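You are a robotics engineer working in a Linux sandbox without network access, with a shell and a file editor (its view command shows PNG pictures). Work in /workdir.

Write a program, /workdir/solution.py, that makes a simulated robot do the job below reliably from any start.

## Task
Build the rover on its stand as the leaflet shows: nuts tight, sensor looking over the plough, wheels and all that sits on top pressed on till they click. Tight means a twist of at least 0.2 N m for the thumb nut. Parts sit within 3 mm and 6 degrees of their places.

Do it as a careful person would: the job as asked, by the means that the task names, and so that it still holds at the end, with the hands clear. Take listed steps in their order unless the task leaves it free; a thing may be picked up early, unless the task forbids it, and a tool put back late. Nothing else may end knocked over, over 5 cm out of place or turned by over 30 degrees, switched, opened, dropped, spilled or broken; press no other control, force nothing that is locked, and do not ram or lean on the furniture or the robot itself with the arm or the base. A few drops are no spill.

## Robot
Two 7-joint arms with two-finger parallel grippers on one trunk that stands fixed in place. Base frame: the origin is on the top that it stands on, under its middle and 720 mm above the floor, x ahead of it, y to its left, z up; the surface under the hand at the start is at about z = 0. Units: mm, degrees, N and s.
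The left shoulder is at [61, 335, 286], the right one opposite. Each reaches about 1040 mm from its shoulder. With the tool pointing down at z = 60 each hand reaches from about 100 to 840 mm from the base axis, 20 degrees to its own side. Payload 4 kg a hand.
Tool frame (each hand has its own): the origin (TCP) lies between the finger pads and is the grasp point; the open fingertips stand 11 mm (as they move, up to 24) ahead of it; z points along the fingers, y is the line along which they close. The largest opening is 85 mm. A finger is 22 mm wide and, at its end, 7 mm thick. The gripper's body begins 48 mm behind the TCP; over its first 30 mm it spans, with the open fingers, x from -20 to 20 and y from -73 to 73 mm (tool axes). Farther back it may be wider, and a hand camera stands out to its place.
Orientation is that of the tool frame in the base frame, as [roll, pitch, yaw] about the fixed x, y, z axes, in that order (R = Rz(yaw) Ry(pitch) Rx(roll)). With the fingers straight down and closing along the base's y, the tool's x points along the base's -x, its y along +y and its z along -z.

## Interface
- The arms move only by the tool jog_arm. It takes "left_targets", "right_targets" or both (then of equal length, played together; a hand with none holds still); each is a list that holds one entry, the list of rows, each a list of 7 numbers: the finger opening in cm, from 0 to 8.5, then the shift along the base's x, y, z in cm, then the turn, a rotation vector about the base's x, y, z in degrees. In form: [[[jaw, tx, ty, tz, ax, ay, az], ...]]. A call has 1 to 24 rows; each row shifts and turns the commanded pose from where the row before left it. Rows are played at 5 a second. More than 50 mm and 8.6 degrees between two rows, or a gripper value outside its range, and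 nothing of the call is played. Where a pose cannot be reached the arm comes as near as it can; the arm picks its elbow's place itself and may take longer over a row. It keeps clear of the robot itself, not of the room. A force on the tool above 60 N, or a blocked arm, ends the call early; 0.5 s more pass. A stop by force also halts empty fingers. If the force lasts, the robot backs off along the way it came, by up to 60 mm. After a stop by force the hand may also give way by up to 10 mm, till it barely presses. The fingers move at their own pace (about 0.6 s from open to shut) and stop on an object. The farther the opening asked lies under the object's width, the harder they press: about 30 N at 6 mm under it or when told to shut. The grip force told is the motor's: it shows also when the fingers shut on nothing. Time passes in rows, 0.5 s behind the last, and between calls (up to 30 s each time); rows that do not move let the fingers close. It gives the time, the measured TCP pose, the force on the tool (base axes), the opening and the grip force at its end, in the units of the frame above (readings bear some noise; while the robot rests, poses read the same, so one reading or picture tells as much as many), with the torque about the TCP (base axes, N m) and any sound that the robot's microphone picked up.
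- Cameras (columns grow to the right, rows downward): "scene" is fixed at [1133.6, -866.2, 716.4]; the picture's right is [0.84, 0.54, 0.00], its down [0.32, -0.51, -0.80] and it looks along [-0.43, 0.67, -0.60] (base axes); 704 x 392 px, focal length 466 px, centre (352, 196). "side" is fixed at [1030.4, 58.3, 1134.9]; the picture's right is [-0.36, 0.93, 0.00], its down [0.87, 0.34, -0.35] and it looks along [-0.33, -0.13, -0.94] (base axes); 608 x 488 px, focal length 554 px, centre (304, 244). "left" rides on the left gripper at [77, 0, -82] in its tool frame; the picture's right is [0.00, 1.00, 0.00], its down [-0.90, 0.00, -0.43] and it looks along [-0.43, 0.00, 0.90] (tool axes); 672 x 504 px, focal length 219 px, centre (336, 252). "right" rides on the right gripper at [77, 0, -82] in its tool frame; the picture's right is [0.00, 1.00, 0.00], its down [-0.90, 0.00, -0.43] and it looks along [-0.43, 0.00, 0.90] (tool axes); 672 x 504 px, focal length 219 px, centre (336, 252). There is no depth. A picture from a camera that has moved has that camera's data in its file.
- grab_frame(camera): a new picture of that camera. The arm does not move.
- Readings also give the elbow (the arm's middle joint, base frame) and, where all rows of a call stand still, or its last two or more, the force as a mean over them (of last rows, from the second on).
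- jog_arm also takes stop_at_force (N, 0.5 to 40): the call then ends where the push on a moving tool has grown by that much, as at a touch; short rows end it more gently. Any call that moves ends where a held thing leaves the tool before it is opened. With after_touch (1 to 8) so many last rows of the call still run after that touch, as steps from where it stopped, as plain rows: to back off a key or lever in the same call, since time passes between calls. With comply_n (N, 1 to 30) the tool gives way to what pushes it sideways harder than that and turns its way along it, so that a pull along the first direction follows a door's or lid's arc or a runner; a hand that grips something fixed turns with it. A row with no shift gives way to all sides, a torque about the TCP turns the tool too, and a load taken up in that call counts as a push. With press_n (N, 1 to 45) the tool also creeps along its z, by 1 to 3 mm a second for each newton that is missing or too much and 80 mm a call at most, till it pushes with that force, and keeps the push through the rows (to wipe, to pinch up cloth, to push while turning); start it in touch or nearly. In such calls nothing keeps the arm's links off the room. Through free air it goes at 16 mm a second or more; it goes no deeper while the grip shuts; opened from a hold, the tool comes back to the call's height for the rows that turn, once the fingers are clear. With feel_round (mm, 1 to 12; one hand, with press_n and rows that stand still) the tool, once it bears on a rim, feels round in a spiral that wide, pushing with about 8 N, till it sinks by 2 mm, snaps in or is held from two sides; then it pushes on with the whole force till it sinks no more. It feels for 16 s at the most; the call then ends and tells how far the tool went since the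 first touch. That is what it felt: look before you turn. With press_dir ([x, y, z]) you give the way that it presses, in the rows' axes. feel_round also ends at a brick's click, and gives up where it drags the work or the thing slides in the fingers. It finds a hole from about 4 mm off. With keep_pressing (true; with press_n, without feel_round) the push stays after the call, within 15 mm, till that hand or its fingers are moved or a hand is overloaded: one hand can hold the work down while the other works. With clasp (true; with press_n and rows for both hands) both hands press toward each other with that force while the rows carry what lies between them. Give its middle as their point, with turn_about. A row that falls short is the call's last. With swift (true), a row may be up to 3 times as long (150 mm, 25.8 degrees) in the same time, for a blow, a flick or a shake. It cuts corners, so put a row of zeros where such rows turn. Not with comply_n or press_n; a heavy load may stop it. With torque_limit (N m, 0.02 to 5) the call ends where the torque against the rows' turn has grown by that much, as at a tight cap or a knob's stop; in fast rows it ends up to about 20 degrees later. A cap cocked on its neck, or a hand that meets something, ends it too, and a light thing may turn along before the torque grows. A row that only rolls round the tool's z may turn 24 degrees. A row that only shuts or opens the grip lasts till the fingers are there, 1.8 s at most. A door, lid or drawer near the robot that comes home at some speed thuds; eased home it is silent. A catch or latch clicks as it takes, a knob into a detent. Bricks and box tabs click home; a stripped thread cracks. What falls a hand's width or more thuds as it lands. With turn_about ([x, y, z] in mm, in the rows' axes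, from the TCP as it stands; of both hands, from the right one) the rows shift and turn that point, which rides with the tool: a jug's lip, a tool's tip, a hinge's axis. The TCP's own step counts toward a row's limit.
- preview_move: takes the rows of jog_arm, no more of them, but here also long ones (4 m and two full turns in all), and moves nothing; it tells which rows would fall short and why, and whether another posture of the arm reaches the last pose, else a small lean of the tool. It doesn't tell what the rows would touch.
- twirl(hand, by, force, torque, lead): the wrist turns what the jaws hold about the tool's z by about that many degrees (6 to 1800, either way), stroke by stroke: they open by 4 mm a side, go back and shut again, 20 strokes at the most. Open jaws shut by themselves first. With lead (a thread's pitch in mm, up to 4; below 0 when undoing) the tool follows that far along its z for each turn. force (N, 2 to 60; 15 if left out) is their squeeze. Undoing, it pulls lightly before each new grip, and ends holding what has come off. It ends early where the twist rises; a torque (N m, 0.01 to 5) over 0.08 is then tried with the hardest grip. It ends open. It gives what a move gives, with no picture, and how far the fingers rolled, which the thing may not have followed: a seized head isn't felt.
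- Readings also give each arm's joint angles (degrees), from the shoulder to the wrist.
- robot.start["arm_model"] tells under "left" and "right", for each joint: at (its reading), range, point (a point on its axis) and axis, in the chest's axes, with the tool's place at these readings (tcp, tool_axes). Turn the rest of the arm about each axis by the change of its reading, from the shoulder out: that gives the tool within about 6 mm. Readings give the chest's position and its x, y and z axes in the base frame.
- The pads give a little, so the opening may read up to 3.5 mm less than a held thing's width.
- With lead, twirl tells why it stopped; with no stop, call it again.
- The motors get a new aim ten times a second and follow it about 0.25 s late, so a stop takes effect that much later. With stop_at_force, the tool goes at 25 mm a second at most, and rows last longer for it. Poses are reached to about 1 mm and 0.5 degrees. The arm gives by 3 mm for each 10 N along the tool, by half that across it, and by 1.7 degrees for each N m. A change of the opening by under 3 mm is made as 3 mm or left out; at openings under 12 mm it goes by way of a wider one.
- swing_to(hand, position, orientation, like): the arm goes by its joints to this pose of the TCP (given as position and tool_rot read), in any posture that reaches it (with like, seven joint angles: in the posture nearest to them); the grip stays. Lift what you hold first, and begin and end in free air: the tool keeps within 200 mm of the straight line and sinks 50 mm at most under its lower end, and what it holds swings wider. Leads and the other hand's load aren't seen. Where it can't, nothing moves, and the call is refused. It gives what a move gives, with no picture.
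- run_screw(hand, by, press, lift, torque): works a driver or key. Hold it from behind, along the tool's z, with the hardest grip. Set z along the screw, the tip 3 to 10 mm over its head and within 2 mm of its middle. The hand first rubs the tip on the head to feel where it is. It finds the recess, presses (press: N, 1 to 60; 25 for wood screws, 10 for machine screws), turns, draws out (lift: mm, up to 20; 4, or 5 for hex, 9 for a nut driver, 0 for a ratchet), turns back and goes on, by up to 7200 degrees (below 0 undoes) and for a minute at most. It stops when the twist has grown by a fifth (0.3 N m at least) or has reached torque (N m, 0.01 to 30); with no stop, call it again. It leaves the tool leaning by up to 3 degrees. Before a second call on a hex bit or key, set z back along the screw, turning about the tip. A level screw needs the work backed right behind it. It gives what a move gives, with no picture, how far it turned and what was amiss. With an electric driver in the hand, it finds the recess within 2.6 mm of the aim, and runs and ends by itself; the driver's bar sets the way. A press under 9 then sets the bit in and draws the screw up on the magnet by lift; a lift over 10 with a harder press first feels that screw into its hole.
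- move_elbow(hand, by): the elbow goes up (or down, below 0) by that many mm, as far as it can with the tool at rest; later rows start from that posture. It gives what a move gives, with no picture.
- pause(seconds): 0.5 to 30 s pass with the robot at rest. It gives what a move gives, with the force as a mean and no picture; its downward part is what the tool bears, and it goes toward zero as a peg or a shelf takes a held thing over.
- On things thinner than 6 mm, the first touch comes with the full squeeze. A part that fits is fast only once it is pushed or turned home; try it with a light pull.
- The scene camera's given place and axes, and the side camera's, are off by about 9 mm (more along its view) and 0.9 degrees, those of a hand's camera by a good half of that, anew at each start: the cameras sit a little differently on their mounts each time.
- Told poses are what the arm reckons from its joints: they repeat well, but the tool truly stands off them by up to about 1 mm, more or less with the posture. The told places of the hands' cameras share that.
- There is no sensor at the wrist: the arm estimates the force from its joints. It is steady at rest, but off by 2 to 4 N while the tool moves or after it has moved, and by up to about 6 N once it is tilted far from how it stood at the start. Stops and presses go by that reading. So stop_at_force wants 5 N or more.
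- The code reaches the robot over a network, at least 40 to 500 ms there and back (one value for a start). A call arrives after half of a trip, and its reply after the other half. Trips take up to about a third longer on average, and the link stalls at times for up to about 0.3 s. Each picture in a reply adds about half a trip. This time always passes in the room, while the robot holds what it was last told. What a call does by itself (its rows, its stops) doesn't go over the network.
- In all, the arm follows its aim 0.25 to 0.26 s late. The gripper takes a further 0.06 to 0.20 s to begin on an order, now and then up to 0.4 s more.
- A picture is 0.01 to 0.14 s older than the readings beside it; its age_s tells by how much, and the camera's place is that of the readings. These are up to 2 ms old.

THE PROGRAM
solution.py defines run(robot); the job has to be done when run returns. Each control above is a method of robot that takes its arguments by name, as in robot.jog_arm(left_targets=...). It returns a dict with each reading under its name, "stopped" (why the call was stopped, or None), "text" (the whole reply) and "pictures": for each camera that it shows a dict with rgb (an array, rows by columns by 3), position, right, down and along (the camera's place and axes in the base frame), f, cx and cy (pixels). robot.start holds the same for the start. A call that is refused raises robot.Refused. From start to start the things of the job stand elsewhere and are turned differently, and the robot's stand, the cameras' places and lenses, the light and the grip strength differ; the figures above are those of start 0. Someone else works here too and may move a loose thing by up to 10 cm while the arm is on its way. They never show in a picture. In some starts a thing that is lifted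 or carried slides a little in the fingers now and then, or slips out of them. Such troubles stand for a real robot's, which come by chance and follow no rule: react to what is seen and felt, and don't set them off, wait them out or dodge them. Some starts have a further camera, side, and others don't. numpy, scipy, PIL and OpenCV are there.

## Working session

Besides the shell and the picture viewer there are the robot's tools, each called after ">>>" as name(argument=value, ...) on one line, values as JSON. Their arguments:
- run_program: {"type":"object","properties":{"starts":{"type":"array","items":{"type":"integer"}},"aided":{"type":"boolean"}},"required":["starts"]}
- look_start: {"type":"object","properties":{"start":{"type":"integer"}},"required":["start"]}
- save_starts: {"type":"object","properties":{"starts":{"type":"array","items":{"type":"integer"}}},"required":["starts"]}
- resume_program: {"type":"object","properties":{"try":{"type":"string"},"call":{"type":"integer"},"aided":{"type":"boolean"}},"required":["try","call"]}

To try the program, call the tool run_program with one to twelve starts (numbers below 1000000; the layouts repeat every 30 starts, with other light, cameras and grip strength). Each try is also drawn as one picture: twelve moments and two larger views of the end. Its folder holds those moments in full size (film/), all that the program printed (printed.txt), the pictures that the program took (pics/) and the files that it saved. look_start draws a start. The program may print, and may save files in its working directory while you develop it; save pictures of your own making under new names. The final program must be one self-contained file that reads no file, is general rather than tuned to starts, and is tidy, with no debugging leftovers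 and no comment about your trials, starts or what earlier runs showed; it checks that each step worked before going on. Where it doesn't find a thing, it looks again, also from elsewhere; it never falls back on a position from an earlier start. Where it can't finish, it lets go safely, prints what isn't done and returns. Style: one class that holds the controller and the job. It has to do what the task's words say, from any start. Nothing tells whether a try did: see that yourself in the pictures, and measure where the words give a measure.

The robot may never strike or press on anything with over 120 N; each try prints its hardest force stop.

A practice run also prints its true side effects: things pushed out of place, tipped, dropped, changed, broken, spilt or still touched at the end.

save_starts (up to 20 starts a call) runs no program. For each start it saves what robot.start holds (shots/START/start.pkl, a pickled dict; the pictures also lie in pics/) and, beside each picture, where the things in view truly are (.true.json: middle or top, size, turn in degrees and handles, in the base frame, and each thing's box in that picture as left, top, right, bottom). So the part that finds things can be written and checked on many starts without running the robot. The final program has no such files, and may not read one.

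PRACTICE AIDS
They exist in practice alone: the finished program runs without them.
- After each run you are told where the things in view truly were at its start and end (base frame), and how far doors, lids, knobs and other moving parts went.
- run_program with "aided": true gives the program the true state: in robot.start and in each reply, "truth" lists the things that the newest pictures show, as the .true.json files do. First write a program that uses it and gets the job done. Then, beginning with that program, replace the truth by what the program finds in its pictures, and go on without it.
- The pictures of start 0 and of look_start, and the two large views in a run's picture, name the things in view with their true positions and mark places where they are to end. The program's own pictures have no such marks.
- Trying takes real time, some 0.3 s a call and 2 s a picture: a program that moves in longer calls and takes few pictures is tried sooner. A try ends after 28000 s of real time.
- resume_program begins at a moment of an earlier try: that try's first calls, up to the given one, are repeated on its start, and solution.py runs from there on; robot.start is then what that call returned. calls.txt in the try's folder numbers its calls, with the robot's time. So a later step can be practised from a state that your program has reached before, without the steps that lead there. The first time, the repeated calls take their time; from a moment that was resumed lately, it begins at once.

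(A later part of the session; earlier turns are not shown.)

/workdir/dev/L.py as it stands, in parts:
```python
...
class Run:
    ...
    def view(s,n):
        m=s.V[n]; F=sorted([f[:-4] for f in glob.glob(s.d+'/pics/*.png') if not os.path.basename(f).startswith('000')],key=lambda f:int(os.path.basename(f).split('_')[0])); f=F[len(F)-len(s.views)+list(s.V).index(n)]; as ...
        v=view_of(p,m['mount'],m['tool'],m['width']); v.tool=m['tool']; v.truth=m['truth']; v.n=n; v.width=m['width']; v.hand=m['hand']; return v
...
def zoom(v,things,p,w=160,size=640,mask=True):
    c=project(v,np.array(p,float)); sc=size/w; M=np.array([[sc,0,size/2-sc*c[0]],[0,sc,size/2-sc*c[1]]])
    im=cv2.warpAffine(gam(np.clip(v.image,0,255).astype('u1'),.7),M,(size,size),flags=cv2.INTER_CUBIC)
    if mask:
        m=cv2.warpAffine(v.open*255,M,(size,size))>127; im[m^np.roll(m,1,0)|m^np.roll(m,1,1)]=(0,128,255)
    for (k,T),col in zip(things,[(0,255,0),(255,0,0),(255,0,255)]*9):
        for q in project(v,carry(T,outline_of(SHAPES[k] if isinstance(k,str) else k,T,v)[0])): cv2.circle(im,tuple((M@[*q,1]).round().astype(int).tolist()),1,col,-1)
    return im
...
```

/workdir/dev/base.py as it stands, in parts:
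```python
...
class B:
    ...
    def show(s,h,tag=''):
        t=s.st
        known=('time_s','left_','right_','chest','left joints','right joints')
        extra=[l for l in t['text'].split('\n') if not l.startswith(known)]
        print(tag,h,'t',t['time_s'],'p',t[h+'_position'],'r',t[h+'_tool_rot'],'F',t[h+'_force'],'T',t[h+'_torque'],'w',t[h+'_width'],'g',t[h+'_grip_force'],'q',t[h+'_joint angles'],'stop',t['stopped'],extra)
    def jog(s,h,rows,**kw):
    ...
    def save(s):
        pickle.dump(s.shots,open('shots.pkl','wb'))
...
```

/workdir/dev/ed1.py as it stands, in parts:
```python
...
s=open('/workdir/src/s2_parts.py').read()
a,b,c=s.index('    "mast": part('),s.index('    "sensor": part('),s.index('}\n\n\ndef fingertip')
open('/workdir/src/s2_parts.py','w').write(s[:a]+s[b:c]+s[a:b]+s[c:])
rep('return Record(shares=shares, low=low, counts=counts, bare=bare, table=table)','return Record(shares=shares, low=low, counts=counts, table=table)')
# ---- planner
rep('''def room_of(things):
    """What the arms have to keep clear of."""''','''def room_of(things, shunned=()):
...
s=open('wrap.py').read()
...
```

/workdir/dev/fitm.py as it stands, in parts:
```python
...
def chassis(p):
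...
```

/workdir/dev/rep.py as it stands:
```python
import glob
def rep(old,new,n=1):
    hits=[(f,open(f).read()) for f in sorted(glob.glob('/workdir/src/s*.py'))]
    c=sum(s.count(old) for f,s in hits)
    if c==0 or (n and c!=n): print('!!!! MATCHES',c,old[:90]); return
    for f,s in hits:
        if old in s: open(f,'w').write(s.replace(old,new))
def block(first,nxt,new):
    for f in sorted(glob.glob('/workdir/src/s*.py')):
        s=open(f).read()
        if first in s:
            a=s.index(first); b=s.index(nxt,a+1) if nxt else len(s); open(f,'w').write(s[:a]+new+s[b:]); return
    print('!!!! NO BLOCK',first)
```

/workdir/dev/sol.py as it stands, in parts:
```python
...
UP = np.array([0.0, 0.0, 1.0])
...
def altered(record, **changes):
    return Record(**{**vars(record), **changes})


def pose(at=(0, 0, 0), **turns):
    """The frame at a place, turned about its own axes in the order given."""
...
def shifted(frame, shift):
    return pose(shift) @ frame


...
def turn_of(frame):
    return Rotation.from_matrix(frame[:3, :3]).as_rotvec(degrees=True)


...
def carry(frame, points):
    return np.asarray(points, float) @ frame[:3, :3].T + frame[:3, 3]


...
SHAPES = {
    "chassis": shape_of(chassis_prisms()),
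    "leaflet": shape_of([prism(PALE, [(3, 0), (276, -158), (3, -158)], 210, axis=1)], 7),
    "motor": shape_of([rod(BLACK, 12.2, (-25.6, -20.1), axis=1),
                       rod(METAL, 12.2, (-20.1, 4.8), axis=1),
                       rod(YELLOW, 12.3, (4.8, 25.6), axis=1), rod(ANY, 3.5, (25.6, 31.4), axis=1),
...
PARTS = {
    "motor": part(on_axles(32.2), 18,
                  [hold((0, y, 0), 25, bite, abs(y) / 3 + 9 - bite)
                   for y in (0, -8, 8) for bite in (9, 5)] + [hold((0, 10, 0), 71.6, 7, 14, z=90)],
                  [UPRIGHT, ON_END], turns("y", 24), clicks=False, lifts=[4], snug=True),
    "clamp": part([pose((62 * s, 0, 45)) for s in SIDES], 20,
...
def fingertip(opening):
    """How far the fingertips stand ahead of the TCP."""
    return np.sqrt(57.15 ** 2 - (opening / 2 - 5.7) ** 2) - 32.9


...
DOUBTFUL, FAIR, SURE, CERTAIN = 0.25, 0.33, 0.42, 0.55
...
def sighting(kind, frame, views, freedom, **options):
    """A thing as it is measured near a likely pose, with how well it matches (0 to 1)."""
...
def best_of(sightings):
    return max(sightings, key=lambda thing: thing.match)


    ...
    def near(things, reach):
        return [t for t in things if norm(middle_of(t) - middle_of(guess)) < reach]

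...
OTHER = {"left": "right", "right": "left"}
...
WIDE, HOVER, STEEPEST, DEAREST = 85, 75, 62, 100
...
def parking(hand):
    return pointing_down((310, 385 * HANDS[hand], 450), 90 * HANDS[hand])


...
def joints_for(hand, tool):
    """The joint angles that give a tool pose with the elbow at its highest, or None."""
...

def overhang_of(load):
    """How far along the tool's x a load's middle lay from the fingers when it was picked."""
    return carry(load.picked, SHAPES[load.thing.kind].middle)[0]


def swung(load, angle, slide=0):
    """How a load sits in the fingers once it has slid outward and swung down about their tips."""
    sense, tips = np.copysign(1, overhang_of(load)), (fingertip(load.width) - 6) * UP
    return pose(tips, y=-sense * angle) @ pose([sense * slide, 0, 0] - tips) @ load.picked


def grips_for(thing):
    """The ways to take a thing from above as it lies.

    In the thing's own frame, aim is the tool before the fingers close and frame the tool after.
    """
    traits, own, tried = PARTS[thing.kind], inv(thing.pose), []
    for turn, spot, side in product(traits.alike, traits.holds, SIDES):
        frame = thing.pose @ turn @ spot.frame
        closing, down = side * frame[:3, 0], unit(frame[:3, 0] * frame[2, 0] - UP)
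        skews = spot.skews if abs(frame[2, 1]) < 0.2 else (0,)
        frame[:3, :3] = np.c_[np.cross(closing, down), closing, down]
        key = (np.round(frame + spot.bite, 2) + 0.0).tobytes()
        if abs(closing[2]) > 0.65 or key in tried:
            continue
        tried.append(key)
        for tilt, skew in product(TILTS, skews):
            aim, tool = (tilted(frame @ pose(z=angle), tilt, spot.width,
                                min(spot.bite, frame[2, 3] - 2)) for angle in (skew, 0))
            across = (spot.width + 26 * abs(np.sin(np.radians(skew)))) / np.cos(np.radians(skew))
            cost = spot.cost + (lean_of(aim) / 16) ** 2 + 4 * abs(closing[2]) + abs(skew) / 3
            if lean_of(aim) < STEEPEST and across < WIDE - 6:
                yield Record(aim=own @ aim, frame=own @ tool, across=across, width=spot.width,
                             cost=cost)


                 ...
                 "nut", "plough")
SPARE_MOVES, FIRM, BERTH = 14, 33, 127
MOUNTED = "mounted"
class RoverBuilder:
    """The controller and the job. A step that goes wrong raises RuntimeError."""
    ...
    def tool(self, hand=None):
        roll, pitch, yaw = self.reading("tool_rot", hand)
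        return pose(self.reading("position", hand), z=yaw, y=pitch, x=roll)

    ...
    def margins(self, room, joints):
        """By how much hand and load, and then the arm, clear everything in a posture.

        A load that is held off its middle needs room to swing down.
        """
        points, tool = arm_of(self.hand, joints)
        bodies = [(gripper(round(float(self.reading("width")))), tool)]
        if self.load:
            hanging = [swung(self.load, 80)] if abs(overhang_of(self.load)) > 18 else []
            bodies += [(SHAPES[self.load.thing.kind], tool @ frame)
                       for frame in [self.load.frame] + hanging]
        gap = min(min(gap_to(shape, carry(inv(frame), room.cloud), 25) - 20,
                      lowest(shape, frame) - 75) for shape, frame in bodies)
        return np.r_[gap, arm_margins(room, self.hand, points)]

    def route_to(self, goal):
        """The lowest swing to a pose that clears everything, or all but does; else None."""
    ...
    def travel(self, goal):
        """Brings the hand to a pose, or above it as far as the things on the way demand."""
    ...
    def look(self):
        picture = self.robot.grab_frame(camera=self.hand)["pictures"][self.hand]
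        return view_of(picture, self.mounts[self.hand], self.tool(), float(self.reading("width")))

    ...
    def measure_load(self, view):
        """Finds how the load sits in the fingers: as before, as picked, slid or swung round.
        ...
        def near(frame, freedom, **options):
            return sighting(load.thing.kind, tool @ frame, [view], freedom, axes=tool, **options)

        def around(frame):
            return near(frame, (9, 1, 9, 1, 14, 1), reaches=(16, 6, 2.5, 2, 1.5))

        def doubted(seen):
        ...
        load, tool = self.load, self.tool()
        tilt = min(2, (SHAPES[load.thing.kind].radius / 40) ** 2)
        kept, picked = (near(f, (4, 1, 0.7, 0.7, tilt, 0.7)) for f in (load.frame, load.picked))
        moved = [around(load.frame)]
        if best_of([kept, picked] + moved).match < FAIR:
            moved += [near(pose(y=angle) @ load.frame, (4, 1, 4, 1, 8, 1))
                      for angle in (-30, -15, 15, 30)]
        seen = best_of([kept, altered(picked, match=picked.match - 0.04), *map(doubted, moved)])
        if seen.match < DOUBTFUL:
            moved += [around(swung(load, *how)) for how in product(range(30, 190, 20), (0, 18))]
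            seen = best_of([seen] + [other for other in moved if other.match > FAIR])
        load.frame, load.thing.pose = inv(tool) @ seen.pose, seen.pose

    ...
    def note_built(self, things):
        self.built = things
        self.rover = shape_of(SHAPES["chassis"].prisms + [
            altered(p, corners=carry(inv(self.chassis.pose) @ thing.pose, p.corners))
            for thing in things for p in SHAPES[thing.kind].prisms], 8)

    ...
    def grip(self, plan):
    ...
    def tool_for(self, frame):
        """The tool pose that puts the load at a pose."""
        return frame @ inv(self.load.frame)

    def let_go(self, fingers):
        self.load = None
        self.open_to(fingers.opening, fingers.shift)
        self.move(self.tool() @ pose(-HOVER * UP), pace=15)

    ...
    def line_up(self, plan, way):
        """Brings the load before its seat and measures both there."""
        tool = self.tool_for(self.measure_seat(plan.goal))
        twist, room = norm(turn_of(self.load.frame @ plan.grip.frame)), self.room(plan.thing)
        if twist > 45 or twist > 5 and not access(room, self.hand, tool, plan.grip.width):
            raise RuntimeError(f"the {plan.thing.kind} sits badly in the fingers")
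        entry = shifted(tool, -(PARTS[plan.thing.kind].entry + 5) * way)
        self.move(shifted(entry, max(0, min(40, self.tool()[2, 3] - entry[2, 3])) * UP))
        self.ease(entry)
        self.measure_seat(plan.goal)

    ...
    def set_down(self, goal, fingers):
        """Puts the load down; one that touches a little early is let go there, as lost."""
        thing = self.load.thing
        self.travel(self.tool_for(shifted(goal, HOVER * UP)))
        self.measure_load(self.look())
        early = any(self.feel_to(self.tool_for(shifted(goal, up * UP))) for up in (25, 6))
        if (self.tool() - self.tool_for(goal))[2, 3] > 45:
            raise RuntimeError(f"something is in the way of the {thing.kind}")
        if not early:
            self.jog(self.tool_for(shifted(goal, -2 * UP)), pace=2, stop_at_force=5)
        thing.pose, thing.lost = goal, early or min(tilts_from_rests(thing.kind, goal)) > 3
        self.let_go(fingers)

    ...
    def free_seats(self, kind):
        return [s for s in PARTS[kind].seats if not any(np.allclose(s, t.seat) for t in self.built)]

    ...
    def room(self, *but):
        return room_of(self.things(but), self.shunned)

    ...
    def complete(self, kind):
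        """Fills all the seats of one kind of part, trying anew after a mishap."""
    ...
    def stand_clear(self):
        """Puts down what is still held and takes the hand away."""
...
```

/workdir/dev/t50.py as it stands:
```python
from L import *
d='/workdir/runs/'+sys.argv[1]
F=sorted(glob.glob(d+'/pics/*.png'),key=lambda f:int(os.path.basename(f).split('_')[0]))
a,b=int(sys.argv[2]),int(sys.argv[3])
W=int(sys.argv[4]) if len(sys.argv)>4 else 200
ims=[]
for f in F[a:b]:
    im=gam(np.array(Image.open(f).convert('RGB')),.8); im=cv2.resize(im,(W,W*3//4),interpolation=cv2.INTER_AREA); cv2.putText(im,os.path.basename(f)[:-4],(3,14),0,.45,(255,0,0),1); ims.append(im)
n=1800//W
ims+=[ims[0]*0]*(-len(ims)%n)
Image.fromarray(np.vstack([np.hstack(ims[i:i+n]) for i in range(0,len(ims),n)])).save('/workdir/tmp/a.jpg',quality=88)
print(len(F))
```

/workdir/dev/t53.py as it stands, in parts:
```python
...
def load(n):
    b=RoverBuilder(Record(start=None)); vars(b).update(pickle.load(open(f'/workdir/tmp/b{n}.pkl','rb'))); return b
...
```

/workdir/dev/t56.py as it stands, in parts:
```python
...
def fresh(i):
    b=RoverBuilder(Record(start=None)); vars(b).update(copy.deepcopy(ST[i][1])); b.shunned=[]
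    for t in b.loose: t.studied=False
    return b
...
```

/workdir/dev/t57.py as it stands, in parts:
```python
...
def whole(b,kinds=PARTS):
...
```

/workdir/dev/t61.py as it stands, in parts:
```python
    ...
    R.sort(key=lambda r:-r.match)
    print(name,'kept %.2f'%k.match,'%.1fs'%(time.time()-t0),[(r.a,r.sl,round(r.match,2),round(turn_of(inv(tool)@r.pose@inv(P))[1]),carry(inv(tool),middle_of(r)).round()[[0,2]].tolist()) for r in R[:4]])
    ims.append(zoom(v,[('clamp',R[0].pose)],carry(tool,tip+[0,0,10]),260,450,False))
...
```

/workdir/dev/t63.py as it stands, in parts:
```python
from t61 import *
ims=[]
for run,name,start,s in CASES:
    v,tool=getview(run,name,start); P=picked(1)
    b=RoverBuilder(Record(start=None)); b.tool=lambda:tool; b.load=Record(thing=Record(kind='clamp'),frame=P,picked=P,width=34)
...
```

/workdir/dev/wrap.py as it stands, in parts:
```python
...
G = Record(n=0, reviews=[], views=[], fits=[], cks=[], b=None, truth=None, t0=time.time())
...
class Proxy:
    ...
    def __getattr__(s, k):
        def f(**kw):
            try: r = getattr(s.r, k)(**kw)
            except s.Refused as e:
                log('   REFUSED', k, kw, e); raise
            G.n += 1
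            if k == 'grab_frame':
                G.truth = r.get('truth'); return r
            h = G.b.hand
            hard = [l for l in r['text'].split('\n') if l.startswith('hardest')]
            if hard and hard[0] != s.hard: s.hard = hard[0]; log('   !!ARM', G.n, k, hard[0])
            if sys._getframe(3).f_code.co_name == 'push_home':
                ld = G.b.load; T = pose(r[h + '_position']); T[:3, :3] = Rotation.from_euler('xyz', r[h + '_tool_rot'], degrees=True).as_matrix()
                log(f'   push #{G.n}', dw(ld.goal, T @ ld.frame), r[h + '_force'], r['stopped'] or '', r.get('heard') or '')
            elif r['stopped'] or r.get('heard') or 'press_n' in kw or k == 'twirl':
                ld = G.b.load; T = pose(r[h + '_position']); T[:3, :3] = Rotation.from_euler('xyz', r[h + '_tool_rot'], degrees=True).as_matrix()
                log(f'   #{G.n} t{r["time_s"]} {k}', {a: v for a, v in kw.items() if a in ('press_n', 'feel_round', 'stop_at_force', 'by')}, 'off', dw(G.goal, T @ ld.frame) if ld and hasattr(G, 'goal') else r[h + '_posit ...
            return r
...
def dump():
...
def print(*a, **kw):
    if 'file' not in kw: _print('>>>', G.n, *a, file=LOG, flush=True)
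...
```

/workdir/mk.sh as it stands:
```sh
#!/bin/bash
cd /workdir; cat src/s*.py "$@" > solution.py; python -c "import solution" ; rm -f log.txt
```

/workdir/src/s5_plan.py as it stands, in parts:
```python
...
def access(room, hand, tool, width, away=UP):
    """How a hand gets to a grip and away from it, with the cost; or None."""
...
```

View /workdir/tmp/a.jpg

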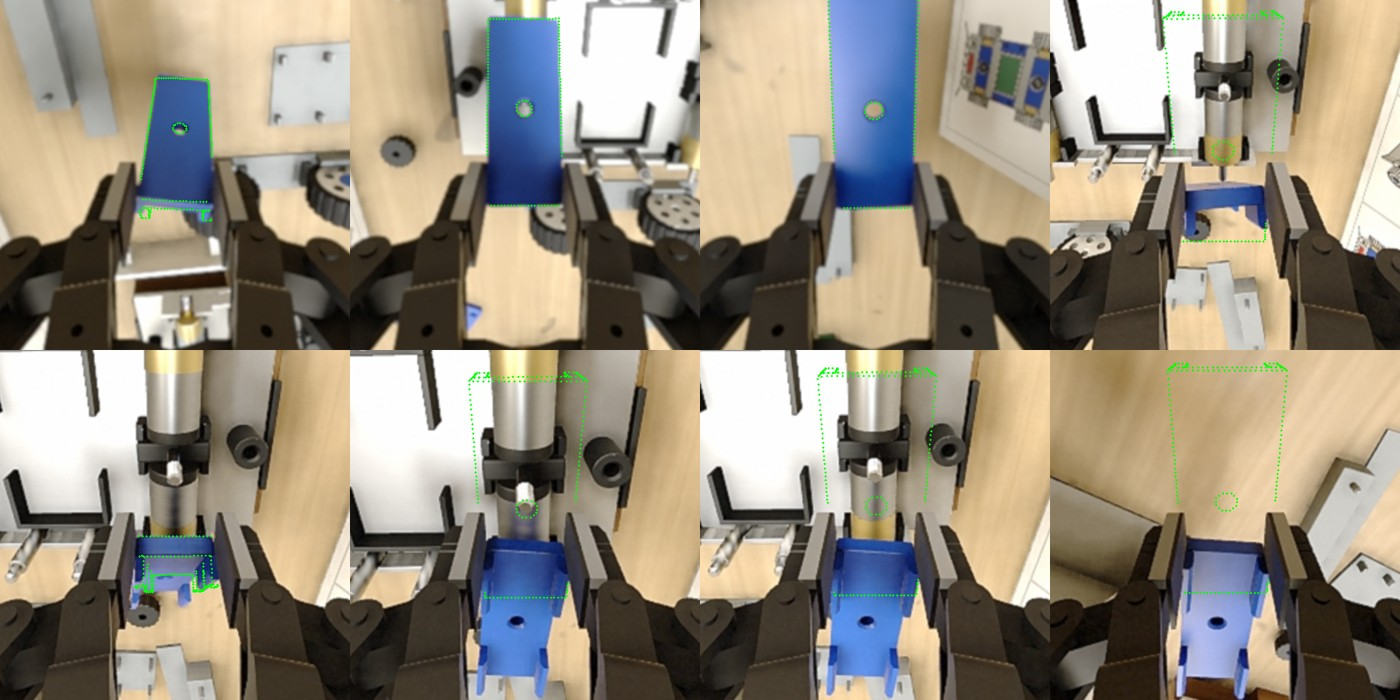

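```bash
cd /workdir/dev && python - <<'E'
from rep import *
block('def swung(','def grips_for(','''def swung(load, angle, slide=0):
    """How a load sits once it has slid outward and swung down about the pads' rear corner."""
    sense = np.copysign(1, overhang_of(load))
    corner = np.array([-10 * sense, 0, fingertip(load.width) - 2])
    return pose(corner, y=-sense * angle) @ pose([sense * slide, 0, 0] - corner) @ load.picked


''')
rep('product(range(30, 190, 20), (0, 18))','product(range(30, 190, 15), (0, 10))')
E
python t63.py
cat > t64.py <<'E'
from t57 import *
import sol as S
def heights(b,p):
    t=p.thing; h=p.hand; held=inv(p.grip.frame); T=shifted(t.pose@p.grip.frame,HOVER*UP); st={}
    for hand,tool in((h,T),(OTHER[h],parking(OTHER[h]))):
        j=joints_for(hand,tool)
        if j is None: j=p.take.joints
        st.update({hand+'_position':tool[:3,3],hand+'_tool_rot':Rotation.from_matrix(tool[:3,:3]).as_euler('xyz',degrees=True),hand+'_joint angles':j,hand+'_width':p.grip.width})
    b.state=st; b.hand=h; b.load=Record(thing=t,frame=held,picked=held,width=p.grip.width)
    if p.seat is not None:
        way=(b.chassis.pose@p.seat)[:3,:3]@PARTS[t.kind].way; goal=b.tool_for(shifted(p.goal,-(PARTS[t.kind].entry+5)*way+40*UP))
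    else: goal=b.tool_for(shifted(p.goal,HOVER*UP))
    o=[]; over=overhang_of(b.load); keep=S.overhang_of
    for f in (lambda l:0,keep):
        S.overhang_of=f; r=b.route_to(goal); o.append(r and (round(r.ends[0][2,3]),round(r.ends[1][2,3]),r.cost))
    b.load=None
    return '' if o[0]==o[1] else f'{t.kind}[{over:.0f}] {o[0]}->{o[1]}'
for i in range(int(sys.argv[1]),30,4):
    b=fresh(i); out=[]; nm=b.next_move
    def nxt(kind):
        p=nm(kind)
        if p.grip.width: out.append(heights(b,p))
        return p
    b.next_move=nxt; whole(b); print(i,'; '.join(x for x in out if x).replace(', ',','),flush=True)
E
(python t64.py 0 > ../tmp/o0 2>&1 & python t64.py 3 > ../tmp/o1 2>&1; wait); cat ../tmp/o0 ../tmp/o1
```

```text
179_right 0.55 [ -1. -69.   2.] [-1.  2. 63.]
179_right 0.72 [  0. -33.  -1.] [21. -1. 49.]
186_right 0.81 [  0. -12.  -1.] [30. -1. 35.]
182_left 0.26 [  -1. -129.   -3.] [-35.   0.  47.]
185_left 0.04 [-0.  1. -0.] [21. -0. 19.]
192_left 0.04 [-0.  0.  0.] [19.  0. 19.]
195_left 0.03 [-0.  0. -0.] [20. -0. 19.]
223_left 0.01 [ 0. -0. -0.] [22. -0. 19.]
0 clamp[-22] (120,138,-5)->(220,220,-5)
4 clamp[-22] (104,138,0)->(220,220,-5)
8 clamp[-22] (120,138,-5)->(220,220,-5); clamp[34] (105,140,0)->(220,220,-5); deck[22] (120,141,-5)->(220,220,-5); plough[32] (150,150,-3)->(270,270,-5)
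12 clamp[22] (120,138,-5)->(220,220,-5); clamp[19] (120,140,-4)->(220,220,-5)
16 clamp[22] (103,138,0)->(220,220,-5); plough[-32] (220,220,-5)->(270,270,-5)
20 clamp[22] (103,138,0)->(220,220,-5); plough[32] (150,150,-3)->(270,270,-5)
24 clamp[22] (120,138,-5)->(220,220,-5); plough[32] (220,220,-5)->(330,330,-5)
28 clamp[-22] (120,138,-5)->(220,220,-5)
Traceback (most recent call last):
  File "/workdir/dev/t64.py", line 1, in <module>
    from t57 import *
  File "/workdir/dev/t57.py", line 1, in <module>
    from t56 import *
  File "/workdir/dev/t56.py", line 1, in <module>
    from t53 import *
  File "/workdir/dev/t53.py", line 1, in <module>
    from L import *
  File "/workdir/dev/L.py", line 8, in <module>
    np.set_printoptions(precision=2,suppress=True,linewidth=200)
    ^^
NameError: name 'np' is not defined
```

View /workdir/tmp/a.jpg

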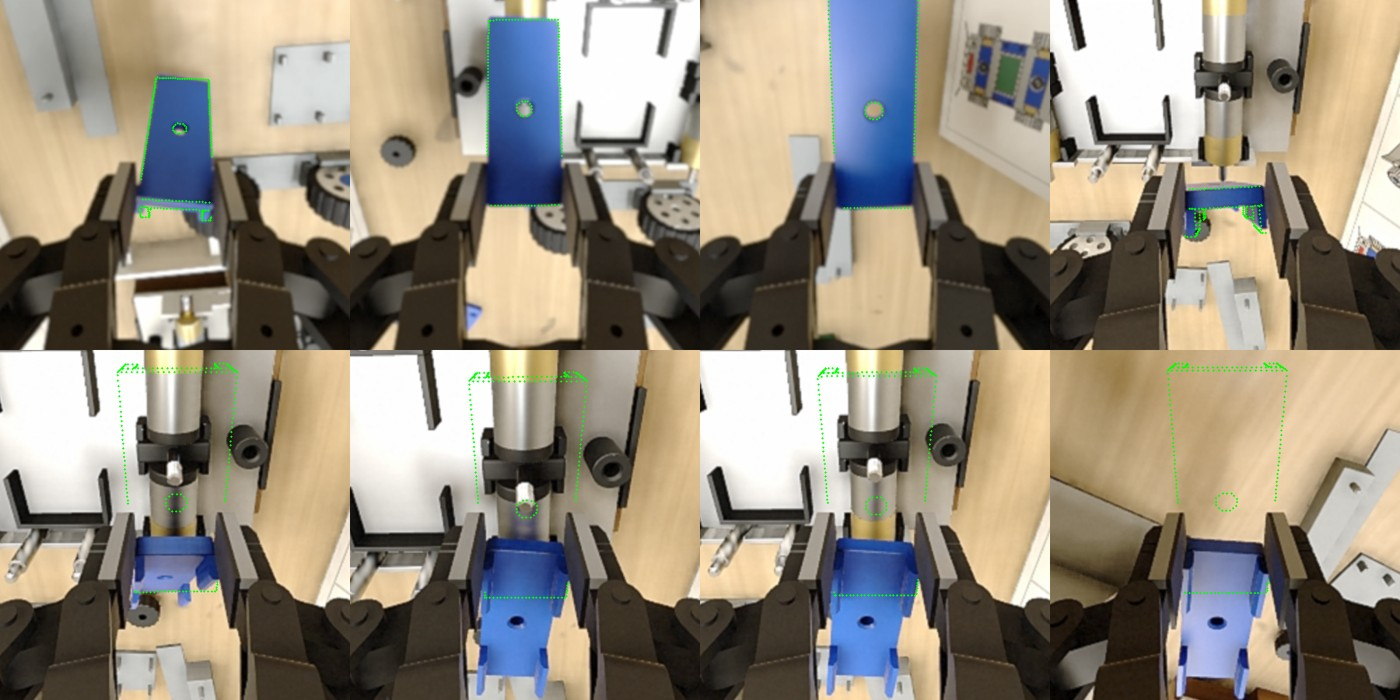

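```bash
cd /workdir/dev && python - <<'E'
from rep import *
rep('''            hanging = [swung(self.load, 80)] if abs(overhang_of(self.load)) > 18 else []
            bodies += [(SHAPES[self.load.thing.kind], tool @ frame)
                       for frame in [self.load.frame] + hanging]
''','''            held = SHAPES[self.load.thing.kind]
            bodies.append((held, tool @ self.load.frame))
            if abs(overhang_of(self.load)) > 18:
                bodies.append((held, shifted(tool @ swung(self.load, 80), LEEWAY * UP)))
''')
rep("room.cloud), 25) - 20,","room.cloud), 25) - LEEWAY,")
rep("SPARE_MOVES, FIRM, BERTH = 14, 33, 127","SPARE_MOVES, FIRM, BERTH, LEEWAY = 14, 33, 127, 20")
rep("A load that is held off its middle needs room to swing down.","A load that is held off its middle also needs just the room to swing down.")
E
cat > x127.py <<'E'


def run(robot):
    b = G.b = RoverBuilder(Proxy(robot)); G.n = 0
    start, hand = open('/workdir/tmp/resume.txt').read().split()
    vars(b).update(pickle.load(open(f'/workdir/tmp/b{start}.pkl', 'rb'))); b.hand = hand; b.opening = WIDE
    M = [t for t in b.loose if t.kind == 'motor']; b.loose = [t for t in b.loose if t.kind != 'motor']
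    b.note_built([altered(t, pose=b.chassis.pose @ s, seat=s) for t, s in zip(M, b.free_seats('motor'))])
    try:
        b.complete('clamp'); b.stand_clear()
    except Exception:
        print(traceback.format_exc())
    dump()
E
cd .. && echo "127 left" > tmp/resume.txt && ./mk.sh dev/wrap.py dev/x127.py
```

```text
(no output)
```

>>> resume_program(try="048_start127", call=133)

```text
start 127: the program ran to its end; ended at 530 s after 99 calls; force stops 0; side effects: none; picture: runs/051_start127/film.png
truly, at the start (base frame, mm): drive motor middle [719.0, -456.0, 16.0], turned -91.0 degrees; drive motor middle [659.0, -455.0, 16.0], turned -91.0 degrees; motor clamp middle [807.0, -424.0, 9.0], turned -171.0 degrees; drive motor middle [687.0, 99.0, 16.0], turned -91.0 degrees; drive motor middle [627.0, 101.0, 16.0], turned -91.0 degrees; motor clamp middle [539.0, 108.0, 9.0], turned 84.0 degrees; rover battery middle [555.0, -535.0, 13.0], turned -174.0 degrees; thumb nut middle [799.0, -104.0, 8.0], turned 107.0 degrees; thumb nut middle [423.0, -221.0, 8.0], turned -100.0 degrees; rover wheel middle [656.0, -271.0, 33.0], turned 91.0 degrees; rover wheel middle [657.0, 17.0, 33.0], turned 88.0 degrees; rover wheel middle [562.0, -272.0, 33.0], turned 91.0 degrees; rover wheel middle [563.0, 20.0, 33.0], turned 88.0 degrees; deck middle [415.0, -436.0, 8.0], turned -28.0 degrees; controller middle [496.0, 350.0, 12.0], turned 11.0 degrees; plough middle [519.0, -44.0, 17.0], turned 2.0 degrees
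truly, at the end (base frame, mm): drive motor middle [529.0, -191.0, 42.0], turned 6.0 degrees; drive motor middle [653.0, -191.0, 42.0], turned 1.0 degrees; motor clamp middle [530.0, -150.0, 54.0], turned -90.0 degrees; drive motor middle [654.0, -108.0, 42.0], turned 0.0 degrees; drive motor middle [529.0, -108.0, 42.0], turned 180.0 degrees; motor clamp middle [653.0, -150.0, 54.0], turned 90.0 degrees; rover battery middle [555.0, -535.0, 13.0], turned -174.0 degrees; thumb nut middle [799.0, -104.0, 8.0], turned 107.0 degrees; thumb nut middle [423.0, -221.0, 8.0], turned -100.0 degrees; rover wheel middle [656.0, -271.0, 33.0], turned 91.0 degrees; rover wheel middle [657.0, 17.0, 33.0], turned 88.0 degrees; rover wheel middle [562.0, -272.0, 33.0], turned 91.0 degrees; rover wheel middle [563.0, 20.0, 33.0], turned 88.0 degrees; deck middle [415.0, -436.0, 8.0], turned -28.0 degrees; controller middle [496.0, 350.0, 12.0], turned 11.0 degrees; plough middle [519.0, -44.0, 17.0], turned 2.0 degrees
Trying again: the right hand felt something in its way.
Trying again: something is in the way of the clamp.
```

```bash
cd /workdir && grep -v "measure_load" runs/051*/log.txt | cut -c1-200; cd dev; python t50.py 051_start127 0 99 300
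```

```text
@0 t281.0 clamp: clamp from [539.1 107.7   0.1] to [ 529.4 -149.5   45. ] right cost 4 lean 0/0 w34 open 50/50 r0+0 SEAT
     approach #4 clamp 0.64 [-0.3 1.1 0.0|0.0 -0.0 0.0] 
     rover #16 0.43 [0.6 1.2 0.2|-0.0 0.0 -0.0]
   #18 t317.9 jog_arm {'stop_at_force': 9} off [5.7 0.3 76.7|-0.4 -0.7 -0.0] F [0.2, 1.5, -0.7] w 33.9 stopped in row 3 (right hand): the force on the   
   #19 t319.7 jog_arm {'stop_at_force': 9} off [6.2 0.4 75.7|-0.4 -0.7 -0.0] F [0.2, 0.9, 0.9] w 33.9 stopped in row 4 (right hand): the force on the   
>>> 19 Trying again: the right hand felt something in its way.
   SWUNG #22 clamp [-30.2 -0.4 34.6|0.2 -76.0 -0.5]
>>> 25 Trying again: something is in the way of the clamp.
   review #44 R0 v4 7s: clamp 0.48 [420   9  44] r1+0
@44 t397.2 clamp: clamp from [ 806.6 -421.8    1.6] to [ 529.4 -149.5   45. ] right cost 9 lean 12/12 w34 open 50/50 r0+0 SEAT
     approach #47 clamp 0.75 [0.8 -1.0 -0.0|0.0 0.0 -0.2] 
     rover #59 0.45 [-0.1 1.0 0.5|0.0 0.0 -0.1]
     rover #62 0.49 [0.3 0.9 0.2|-0.0 -0.0 -0.0]
     rover #67 0.47 [0.4 1.2 -0.2|-0.0 -0.1 -0.0]
     is_seated #71 clamp 0.75 [0.3 -0.1 -0.6|-0.6 0.1 0.1] 
@71 t460.4 clamp: clamp from [420.3  18.2  44.1] to [ 653.4 -149.4   45. ] right cost 48 lean 47/43 w34 open 50/44 r0+0 SEAT
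     approach #74 clamp 0.62 [0.3 2.8 -0.0|-0.0 0.1 -0.2] 
     rover #86 0.42 [0.3 1.7 -0.0|-0.0 0.0 0.1]
     rover #89 0.48 [0.2 1.6 0.1|-0.0 0.1 0.1]
     rover #94 0.46 [-0.1 1.8 -0.1|-0.0 0.1 0.1]
     is_seated #98 clamp 0.64 [-0.1 0.9 -0.6|0.8 0.1 -0.1] 
19
```

```bash
cd /workdir && grep "#16 \|#22 " runs/051*/log.txt | cut -c1-120 | awk '$4>0.2 || NR<9'; sed -n 134,175p runs/051*/calls.txt | tr '\n' ';'; cd dev;  python t50.py 051_start127 0 12 300
```

```text
     measure_load #16 clamp 0.09 [1.4 -1.4 -0.2|-0.1 0.4 -0.3] 
     measure_load #16 clamp 0.09 [1.4 -1.4 -0.2|-0.1 0.4 -0.3] 
     measure_load #16 clamp 0.11 [1.1 -1.3 4.9|-0.2 14.7 -0.5] 
     measure_load #16 clamp 0.09 [0.5 -0.8 1.6|0.0 -0.9 -0.2] 
     measure_load #16 clamp 0.09 [-3.8 -0.0 -1.0|-0.0 4.1 0.0] 
     measure_load #16 clamp 0.12 [-0.7 -0.1 4.3|-0.0 5.8 -0.1] 
     measure_load #16 clamp 0.09 [-2.1 0.9 2.0|0.2 -0.3 0.6] 
     measure_load #16 clamp 0.10 [5.5 -0.3 8.9|-0.0 -2.8 -0.0] 
     measure_load #16 clamp 0.25 [-9.2 0.7 5.8|0.0 -5.2 0.1] 
     measure_load #16 clamp 0.27 [-9.6 0.7 -1.3|-0.0 -3.3 0.0] 
     measure_load #16 clamp 0.25 [-0.1 1.0 9.1|0.7 4.9 0.3] 
     measure_load #16 clamp 0.26 [-1.5 0.1 -1.7|0.1 8.3 0.0] 
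     measure_load #16 clamp 0.25 [5.0 0.4 12.1|0.7 17.1 0.4] 
     measure_load #16 clamp 0.25 [8.7 0.2 5.7|0.8 17.6 0.3] 
     rover #16 0.43 [0.6 1.2 0.2|-0.0 0.0 -0.0]
     measure_load #22 clamp 0.22 [-10.3 0.5 -3.8|0.2 0.1 -0.2] 
     measure_load #22 clamp 0.27 [-6.5 -0.6 7.7|0.1 15.1 -0.1] 
     measure_load #22 clamp 0.60 [-6.8 -1.8 1.8|0.7 -0.8 -0.4] 
     measure_load #22 clamp 0.60 [-9.6 -1.8 -7.6|0.7 -0.6 -0.4] 
     measure_load #22 clamp 0.59 [1.3 -1.8 0.3|0.7 14.3 -0.3] 
     measure_load #22 clamp 0.52 [1.9 -1.9 -7.0|0.7 11.7 -0.3] 
     measure_load #22 clamp 0.40 [9.9 -1.8 1.2|0.5 22.8 -0.3] 
     measure_load #22 clamp 0.42 [12.5 -1.8 -7.6|0.5 24.1 -0.2] 
     measure_load #22 clamp 0.22 [9.4 -0.3 9.0|-0.9 26.3 -0.3] 
     measure_load #22 clamp 0.23 [11.7 0.2 4.8|-0.8 28.5 -0.2] 
     measure_load #22 clamp 0.29 [-3.2 0.1 -3.2|0.3 0.8 -0.3] 
     measure_load #22 clamp 0.31 [-3.0 0.1 -3.2|0.4 0.7 -0.4] 
   SWUNG #22 clamp [-30.2 -0.4 34.6|0.2 -76.0 -0.5]
134 287.0 s swing_to;135 291.2 s swing_to;136 292.4 s jog_arm;137 293.0 s grab_frame;138 294.9 s jog_arm;139 298.9 s jog_arm;140 300.1 s jog_arm;141 301.2 s jog_arm;142 302.4 s jog_arm;143 304.3 s jog_arm;144 305.5 s jog_arm;145 307.2 s jog_arm;146 308.6 s jog_arm;147 310.3 s jog_arm;148 313.2 s swing_to;149 313.8 s grab_frame;150 316.2 s jog_arm;151 317.9 s jog_arm;152 319.7 s jog_arm;153 322.0 s jog_arm;154 334.4 s swing_to;155 334.9 s grab_frame;156 340.8 s jog_arm;157 342.2 s jog_arm;158 343.4 s jog_arm;159 345.1 s jog_arm;160 348.4 s jog_arm;161 351.0 s jog_arm;162 354.0 s swing_to;163 354.5 s grab_frame;164 358.6 s jog_arm;165 360.5 s jog_arm;166 362.4 s jog_arm;167 363.8 s jog_arm;168 366.0 s jog_arm;169 367.6 s jog_arm;170 379.2 s swing_to;171 379.6 s grab_frame;172 385.0 s swing_to;173 385.4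 s grab_frame;174 390.8 s swing_to;175 391.5 s grab_frame;19
```

View /workdir/tmp/a.jpg

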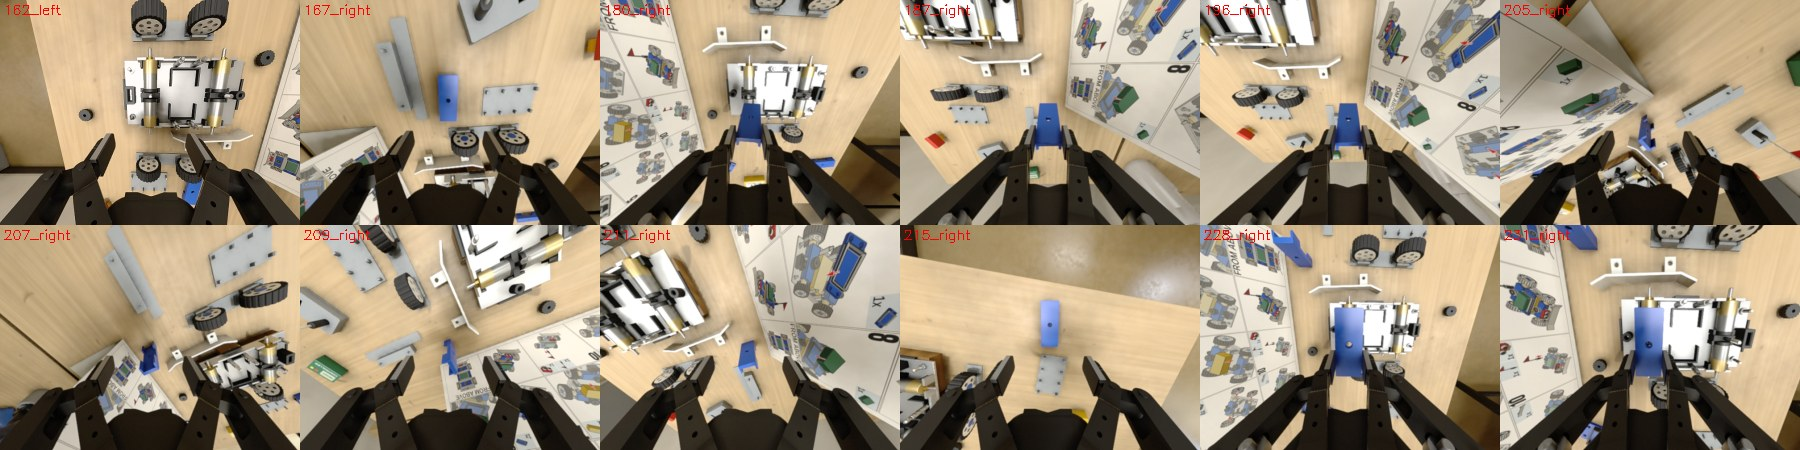

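```bash
cd /workdir/dev && python - <<'E'
from rep import *
rep('''        def around(frame):
            return near(frame, (9, 1, 9, 1, 14, 1), reaches=(16, 6, 2.5, 2, 1.5))
''','''        def around(frame, skew=1):
            return near(frame, (9, skew, 9, skew, 14, skew), reaches=(16, 6, 2.5, 2, 1.5))
''')
rep('''            moved += [around(swung(load, *how)) for how in product(range(30, 190, 15), (0, 10))]
            seen = best_of([seen] + [other for other in moved if other.match > FAIR])
''','''            moved += [around(swung(load, angle, slide), 4)
                      for angle, slide in product(range(30, 190, 15), (0, 10))]
            if best_of(moved).match > max(DOUBTFUL, kept.match + 0.15):
                seen = best_of(moved)
''')
rep('''        twist, room = norm(turn_of(self.load.frame @ plan.grip.frame)), self.room(plan.thing)
        if twist > 45 or twist > 5 and not access(room, self.hand, tool, plan.grip.width):
            raise RuntimeError(f"the {plan.thing.kind} sits badly in the fingers")
''','''        self.check_hold(self.load.picked, tool, plan.grip.width)
''')
rep('''    def let_go(self, fingers):''','''    def check_hold(self, planned, tool, width):
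        """Gives up a move if the load has turned in the fingers more than its end allows."""
        thing, twist = self.load.thing, norm(turn_of(self.load.frame @ inv(planned)))
        if twist > 45 or twist > 5 and not access(self.room(thing), self.hand, tool, width):
            raise RuntimeError(f"the {thing.kind} sits badly in the fingers")

    def let_go(self, fingers):''')
rep('''        thing = self.load.thing
        self.travel(self.tool_for(shifted(goal, HOVER * UP)))
        self.measure_load(self.look())
''','''        thing, planned = self.load.thing, self.load.frame
        self.travel(self.tool_for(shifted(goal, HOVER * UP)))
        self.measure_load(self.look())
        self.check_hold(planned, self.tool_for(shifted(goal, 6 * UP)), self.load.width)
''')
E
sed -n 134,145p ../src/s5_plan.py
python t63.py
cat > t65.py <<'E'
from L import *
import collections
def rerun(r,n,F):
    v=r.view(n); T=v.tool; v.screens=F[0].get('screens',[])
    b=RoverBuilder(Record(start=None)); b.tool=lambda:T
    b.load=Record(thing=Record(kind=F[0]['kind']),frame=inv(T)@F[0]['prior'],picked=inv(T)@F[1]['prior'],width=v.width); old=b.load.frame
    b.measure_load(v); s=sighting(F[0]['kind'],b.load.thing.pose,[v],(1,)*6,reaches=(1.5,)); m=SHAPES[F[0]['kind']].middle
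    print(r.d[-12:],n,F[0]['kind'],'kept %.2f'%F[0]['match'],'now %.2f'%s.match,turn_of(b.load.frame@inv(old)).round(),(carry(b.load.frame,m)-carry(old,m)).round())
    return zoom(v,[(F[0]['kind'],b.load.thing.pose)],carry(T,[0,0,26]),200,300,False)
ims=[]
for d in sorted(glob.glob('/workdir/runs/0[2-5]*/log.pkl')):
    try: r=Run(d.split('/')[3])
    except Exception as e: continue
    by=collections.defaultdict(list)
    for f in r.fits:
        if f['by']=='measure_load': by[f['n']].append(f)
    for n,F in by.items():
        if n in r.V and len(F)>2 and max(F[0]['match'],F[1]['match']-.04)<0.25:
            try: ims.append(rerun(r,n,F))
            except Exception as e: print(d,n,repr(e))
ims=ims[-24:]; ims+=[ims[0]*0]*(-len(ims)%6)
Image.fromarray(np.vstack([np.hstack(ims[i:i+6]) for i in range(0,len(ims),6)])).save('/workdir/tmp/a.jpg',quality=88)
E
python t65.py
```

```text
def access(room, hand, tool, width, away=UP):
    """How a hand gets to a grip and away from it, with the cost; or None."""
    place = (np.round(tool, 2) + 0.0).tobytes()
    if (place, hand) not in room.known:
        room.known[place, hand] = reach_for(room, hand, tool)
    arm, key = room.known[place, hand], (place, width, *away)
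    if arm and key not in room.known:
        room.known[key] = fingers_for(room, tool, width, away)
    fingers = arm and room.known[key]
    return fingers and altered(fingers, joints=arm.joints, cost=arm.cost + fingers.cost)


179_right 0.69 [  2. -68.   5.] [-1.  2. 63.]
179_right 0.72 [  0. -34.  -1.] [22. -1. 49.]
186_right 0.82 [  2. -12.  -0.] [30. -1. 35.]
182_left 0.31 [  -3. -129.   -4.] [-35.   1.  47.]
185_left 0.39 [   5. -138.   -4.] [-42.  -3.  45.]
192_left 0.64 [   8. -179.   -0.] [-51.  -4.  17.]
195_left 0.67 [   8. -180.    0.] [-52.  -4.  17.]
223_left 0.69 [   8. -180.   -0.] [-51.  -4.  17.]
/023_start51 299 nut kept 0.17 now 0.18 [-0.  0. -0.] [ 1. -0.  0.]
/023_start51 352 nut kept 0.14 now 0.46 [  -0. -137.   -1.] [-36.  -3.  11.]
/026_start53 241 nut kept 0.25 now 0.35 [-0.  3.  0.] [-1.  0.  1.]
/026_start57 291 nut kept 0.24 now 0.25 [-0.  0. -0.] [0. 0. 0.]
/031_start69 609 sensor kept 0.23 now 0.64 [-0. 28.  0.] [ 2.  0. -0.]
/031_start82 222 nut kept 0.22 now 0.22 [ 0.  0. -0.] [-0. -0.  0.]
051_start127 16 clamp kept 0.09 now 0.67 [ -2. -78.   4.] [-28.   4.  42.]
051_start127 22 clamp kept 0.17 now 0.60 [  0. -76.  -1.] [-30.  -0.  35.]
```

View /workdir/tmp/a.jpg

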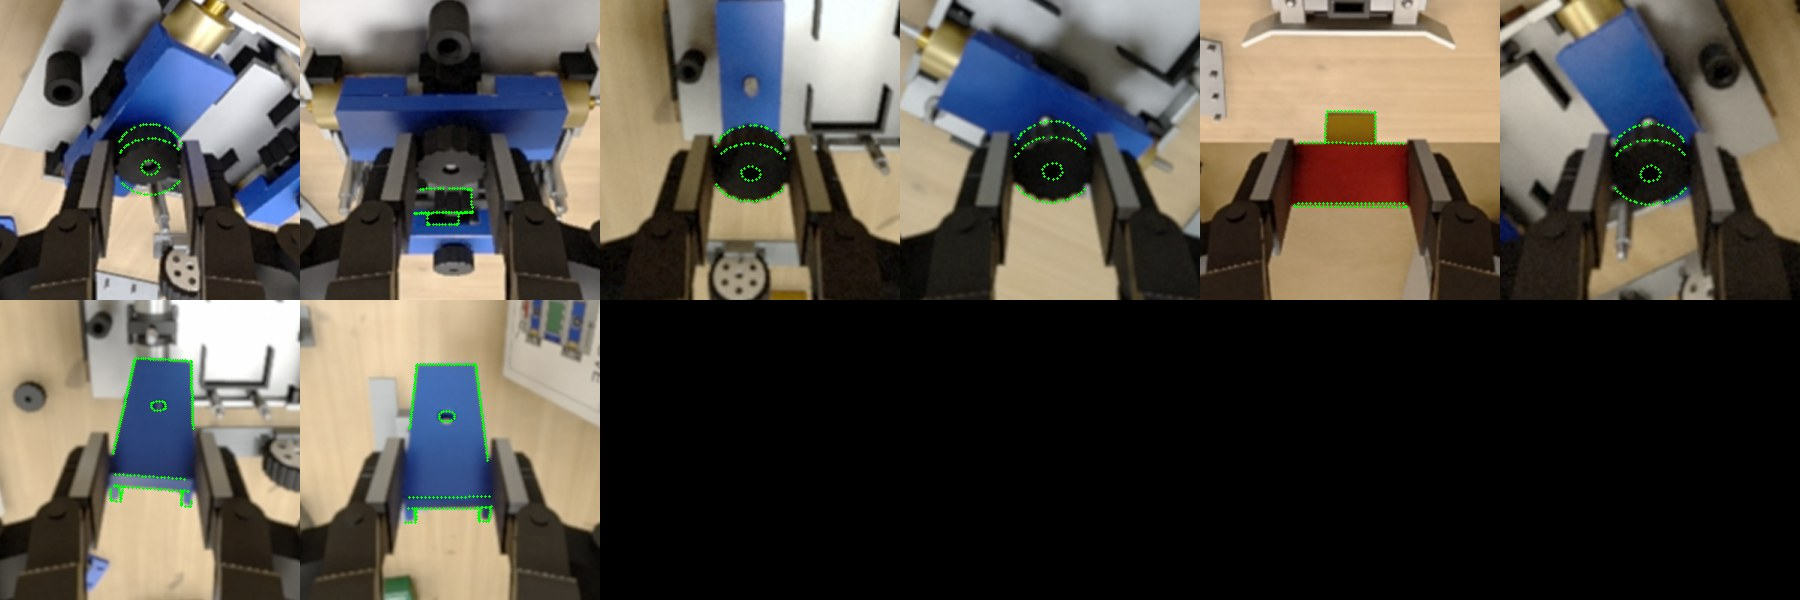

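```bash
cd /workdir/dev && python - <<'E'
from rep import *
block('def overhang_of(','def grips_for(','''def overhang_of(load):
    """To which side along the tool's x a load was picked off its middle: 1, -1, or 0 if not."""
    return np.sign(int(carry(load.picked, SHAPES[load.thing.kind].middle)[0] / 15))


def swung(load, angle, slide=0):
    """How a load sits once it has slid outward and swung down about the pads' rear corner."""
    side = overhang_of(load)
    corner = np.array([-10 * side, 0, fingertip(load.width) - 2])
    return pose(corner, y=-side * angle) @ pose([side * slide, 0, 0] - corner) @ load.picked


''')
rep("if abs(overhang_of(self.load)) > 18:","if overhang_of(self.load):")
rep("        if seen.match < DOUBTFUL:\n            moved +=","        if seen.match < DOUBTFUL and overhang_of(load):\n            moved +=")
E
python t65.py; sed -i 's/range(int(sys.argv\[1\]),30,4)/range(int(sys.argv[1]),30,6)/' t64.py; (python t64.py 2 > ../tmp/o0 2>&1 & sleep 3; python t64.py 3 > ../tmp/o1 2>&1 &) ; sleep 4; cd .. && ./mk.sh dev/wrap.py dev/x127.py && diff <(cat tmp/src47/s*.py) <(cat src/s*.py)
```

```text
/023_start51 299 nut kept 0.17 now 0.18 [-0.  0. -0.] [ 1. -0.  0.]
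/023_start51 352 nut kept 0.14 now 0.19 [ 0. -0. -0.] [6. 0. 0.]
/026_start53 241 nut kept 0.25 now 0.35 [-0.  3.  0.] [-1.  0.  1.]
/026_start57 291 nut kept 0.24 now 0.25 [-0.  0. -0.] [0. 0. 0.]
/031_start69 609 sensor kept 0.23 now 0.64 [-0. 28.  0.] [ 2.  0. -0.]
/031_start82 222 nut kept 0.22 now 0.22 [ 0.  0. -0.] [-0. -0.  0.]
051_start127 16 clamp kept 0.09 now 0.67 [ -2. -78.   4.] [-28.   4.  42.]
051_start127 22 clamp kept 0.17 now 0.60 [  0. -76.  -1.] [-30.  -0.  35.]
1080a1081,1092
> def overhang_of(load):
>     """To which side along the tool's x a load was picked off its middle: 1, -1, or 0 if not."""
>     return np.sign(int(carry(load.picked, SHAPES[load.thing.kind].middle)[0] / 15))
> 
> 
> def swung(load, angle, slide=0):
>     """How a load sits once it has slid outward and swung down about the pads' rear corner."""
>     side = overhang_of(load)
>     corner = np.array([-10 * side, 0, fingertip(load.width) - 2])
>     return pose(corner, y=-side * angle) @ pose([side * slide, 0, 0] - corner) @ load.picked
> 
> 
1214c1226
< SPARE_MOVES, FIRM, BERTH = 14, 33, 127
---
> SPARE_MOVES, FIRM, BERTH, LEEWAY = 14, 33, 127, 20
1299c1311,1314
<         """By how much hand and load, and then the arm, clear everything in a posture."""
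---
>         """By how much hand and load, and then the arm, clear everything in a posture.
> 
>         A load that is held off its middle also needs just the room to swing down.
>         """
1303,1304c1318,1322
<             bodies.append((SHAPES[self.load.thing.kind], tool @ self.load.frame))
<         gap = min(min(gap_to(shape, carry(inv(frame), room.cloud), 25) - 20,
---
>             held = SHAPES[self.load.thing.kind]
>             bodies.append((held, tool @ self.load.frame))
>             if overhang_of(self.load):
>                 bodies.append((held, shifted(tool @ swung(self.load, 80), LEEWAY * UP)))
>         gap = min(min(gap_to(shape, carry(inv(frame), room.cloud), 25) - LEEWAY,
1506c1524,1525
<         it has to match; least of all does a load slide upward.
---
>         it has to match; least of all does a load slide upward. One that is seen in none of these
>         ways may hang from the fingertips.
1510a1530,1532
>         def around(frame, skew=1):
>             return near(frame, (9, skew, 9, skew, 14, skew), reaches=(16, 6, 2.5, 2, 1.5))
> 
1519c1541
<         moved = [near(load.frame, (9, 1, 9, 1, 14, 1), reaches=(16, 6, 2.5, 2, 1.5))]
---
>         moved = [around(load.frame)]
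1523a1546,1550
>         if seen.match < DOUBTFUL and overhang_of(load):
>             moved += [around(swung(load, angle, slide), 4)
>                       for angle, slide in product(range(30, 190, 15), (0, 10))]
>             if best_of(moved).match > max(DOUBTFUL, kept.match + 0.15):
>                 seen = best_of(moved)
1643a1671,1676
>     def check_hold(self, planned, tool, width):
>         """Gives up a move if the load has turned in the fingers more than its end allows."""
>         thing, twist = self.load.thing, norm(turn_of(self.load.frame @ inv(planned)))
>         if twist > 45 or twist > 5 and not access(self.room(thing), self.hand, tool, width):
>             raise RuntimeError(f"the {thing.kind} sits badly in the fingers")
> 
1697,1699c1730
<         twist, room = norm(turn_of(self.load.frame @ plan.grip.frame)), self.room(plan.thing)
<         if twist > 45 or twist > 5 and not access(room, self.hand, tool, plan.grip.width):
<             raise RuntimeError(f"the {plan.thing.kind} sits badly in the fingers")
---
>         self.check_hold(self.load.picked, tool, plan.grip.width)
1788c1819
<         thing = self.load.thing
---
>         thing, planned = self.load.thing, self.load.frame
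1790a1822
>         self.check_hold(planned, self.tool_for(shifted(goal, 6 * UP)), self.load.width)
```

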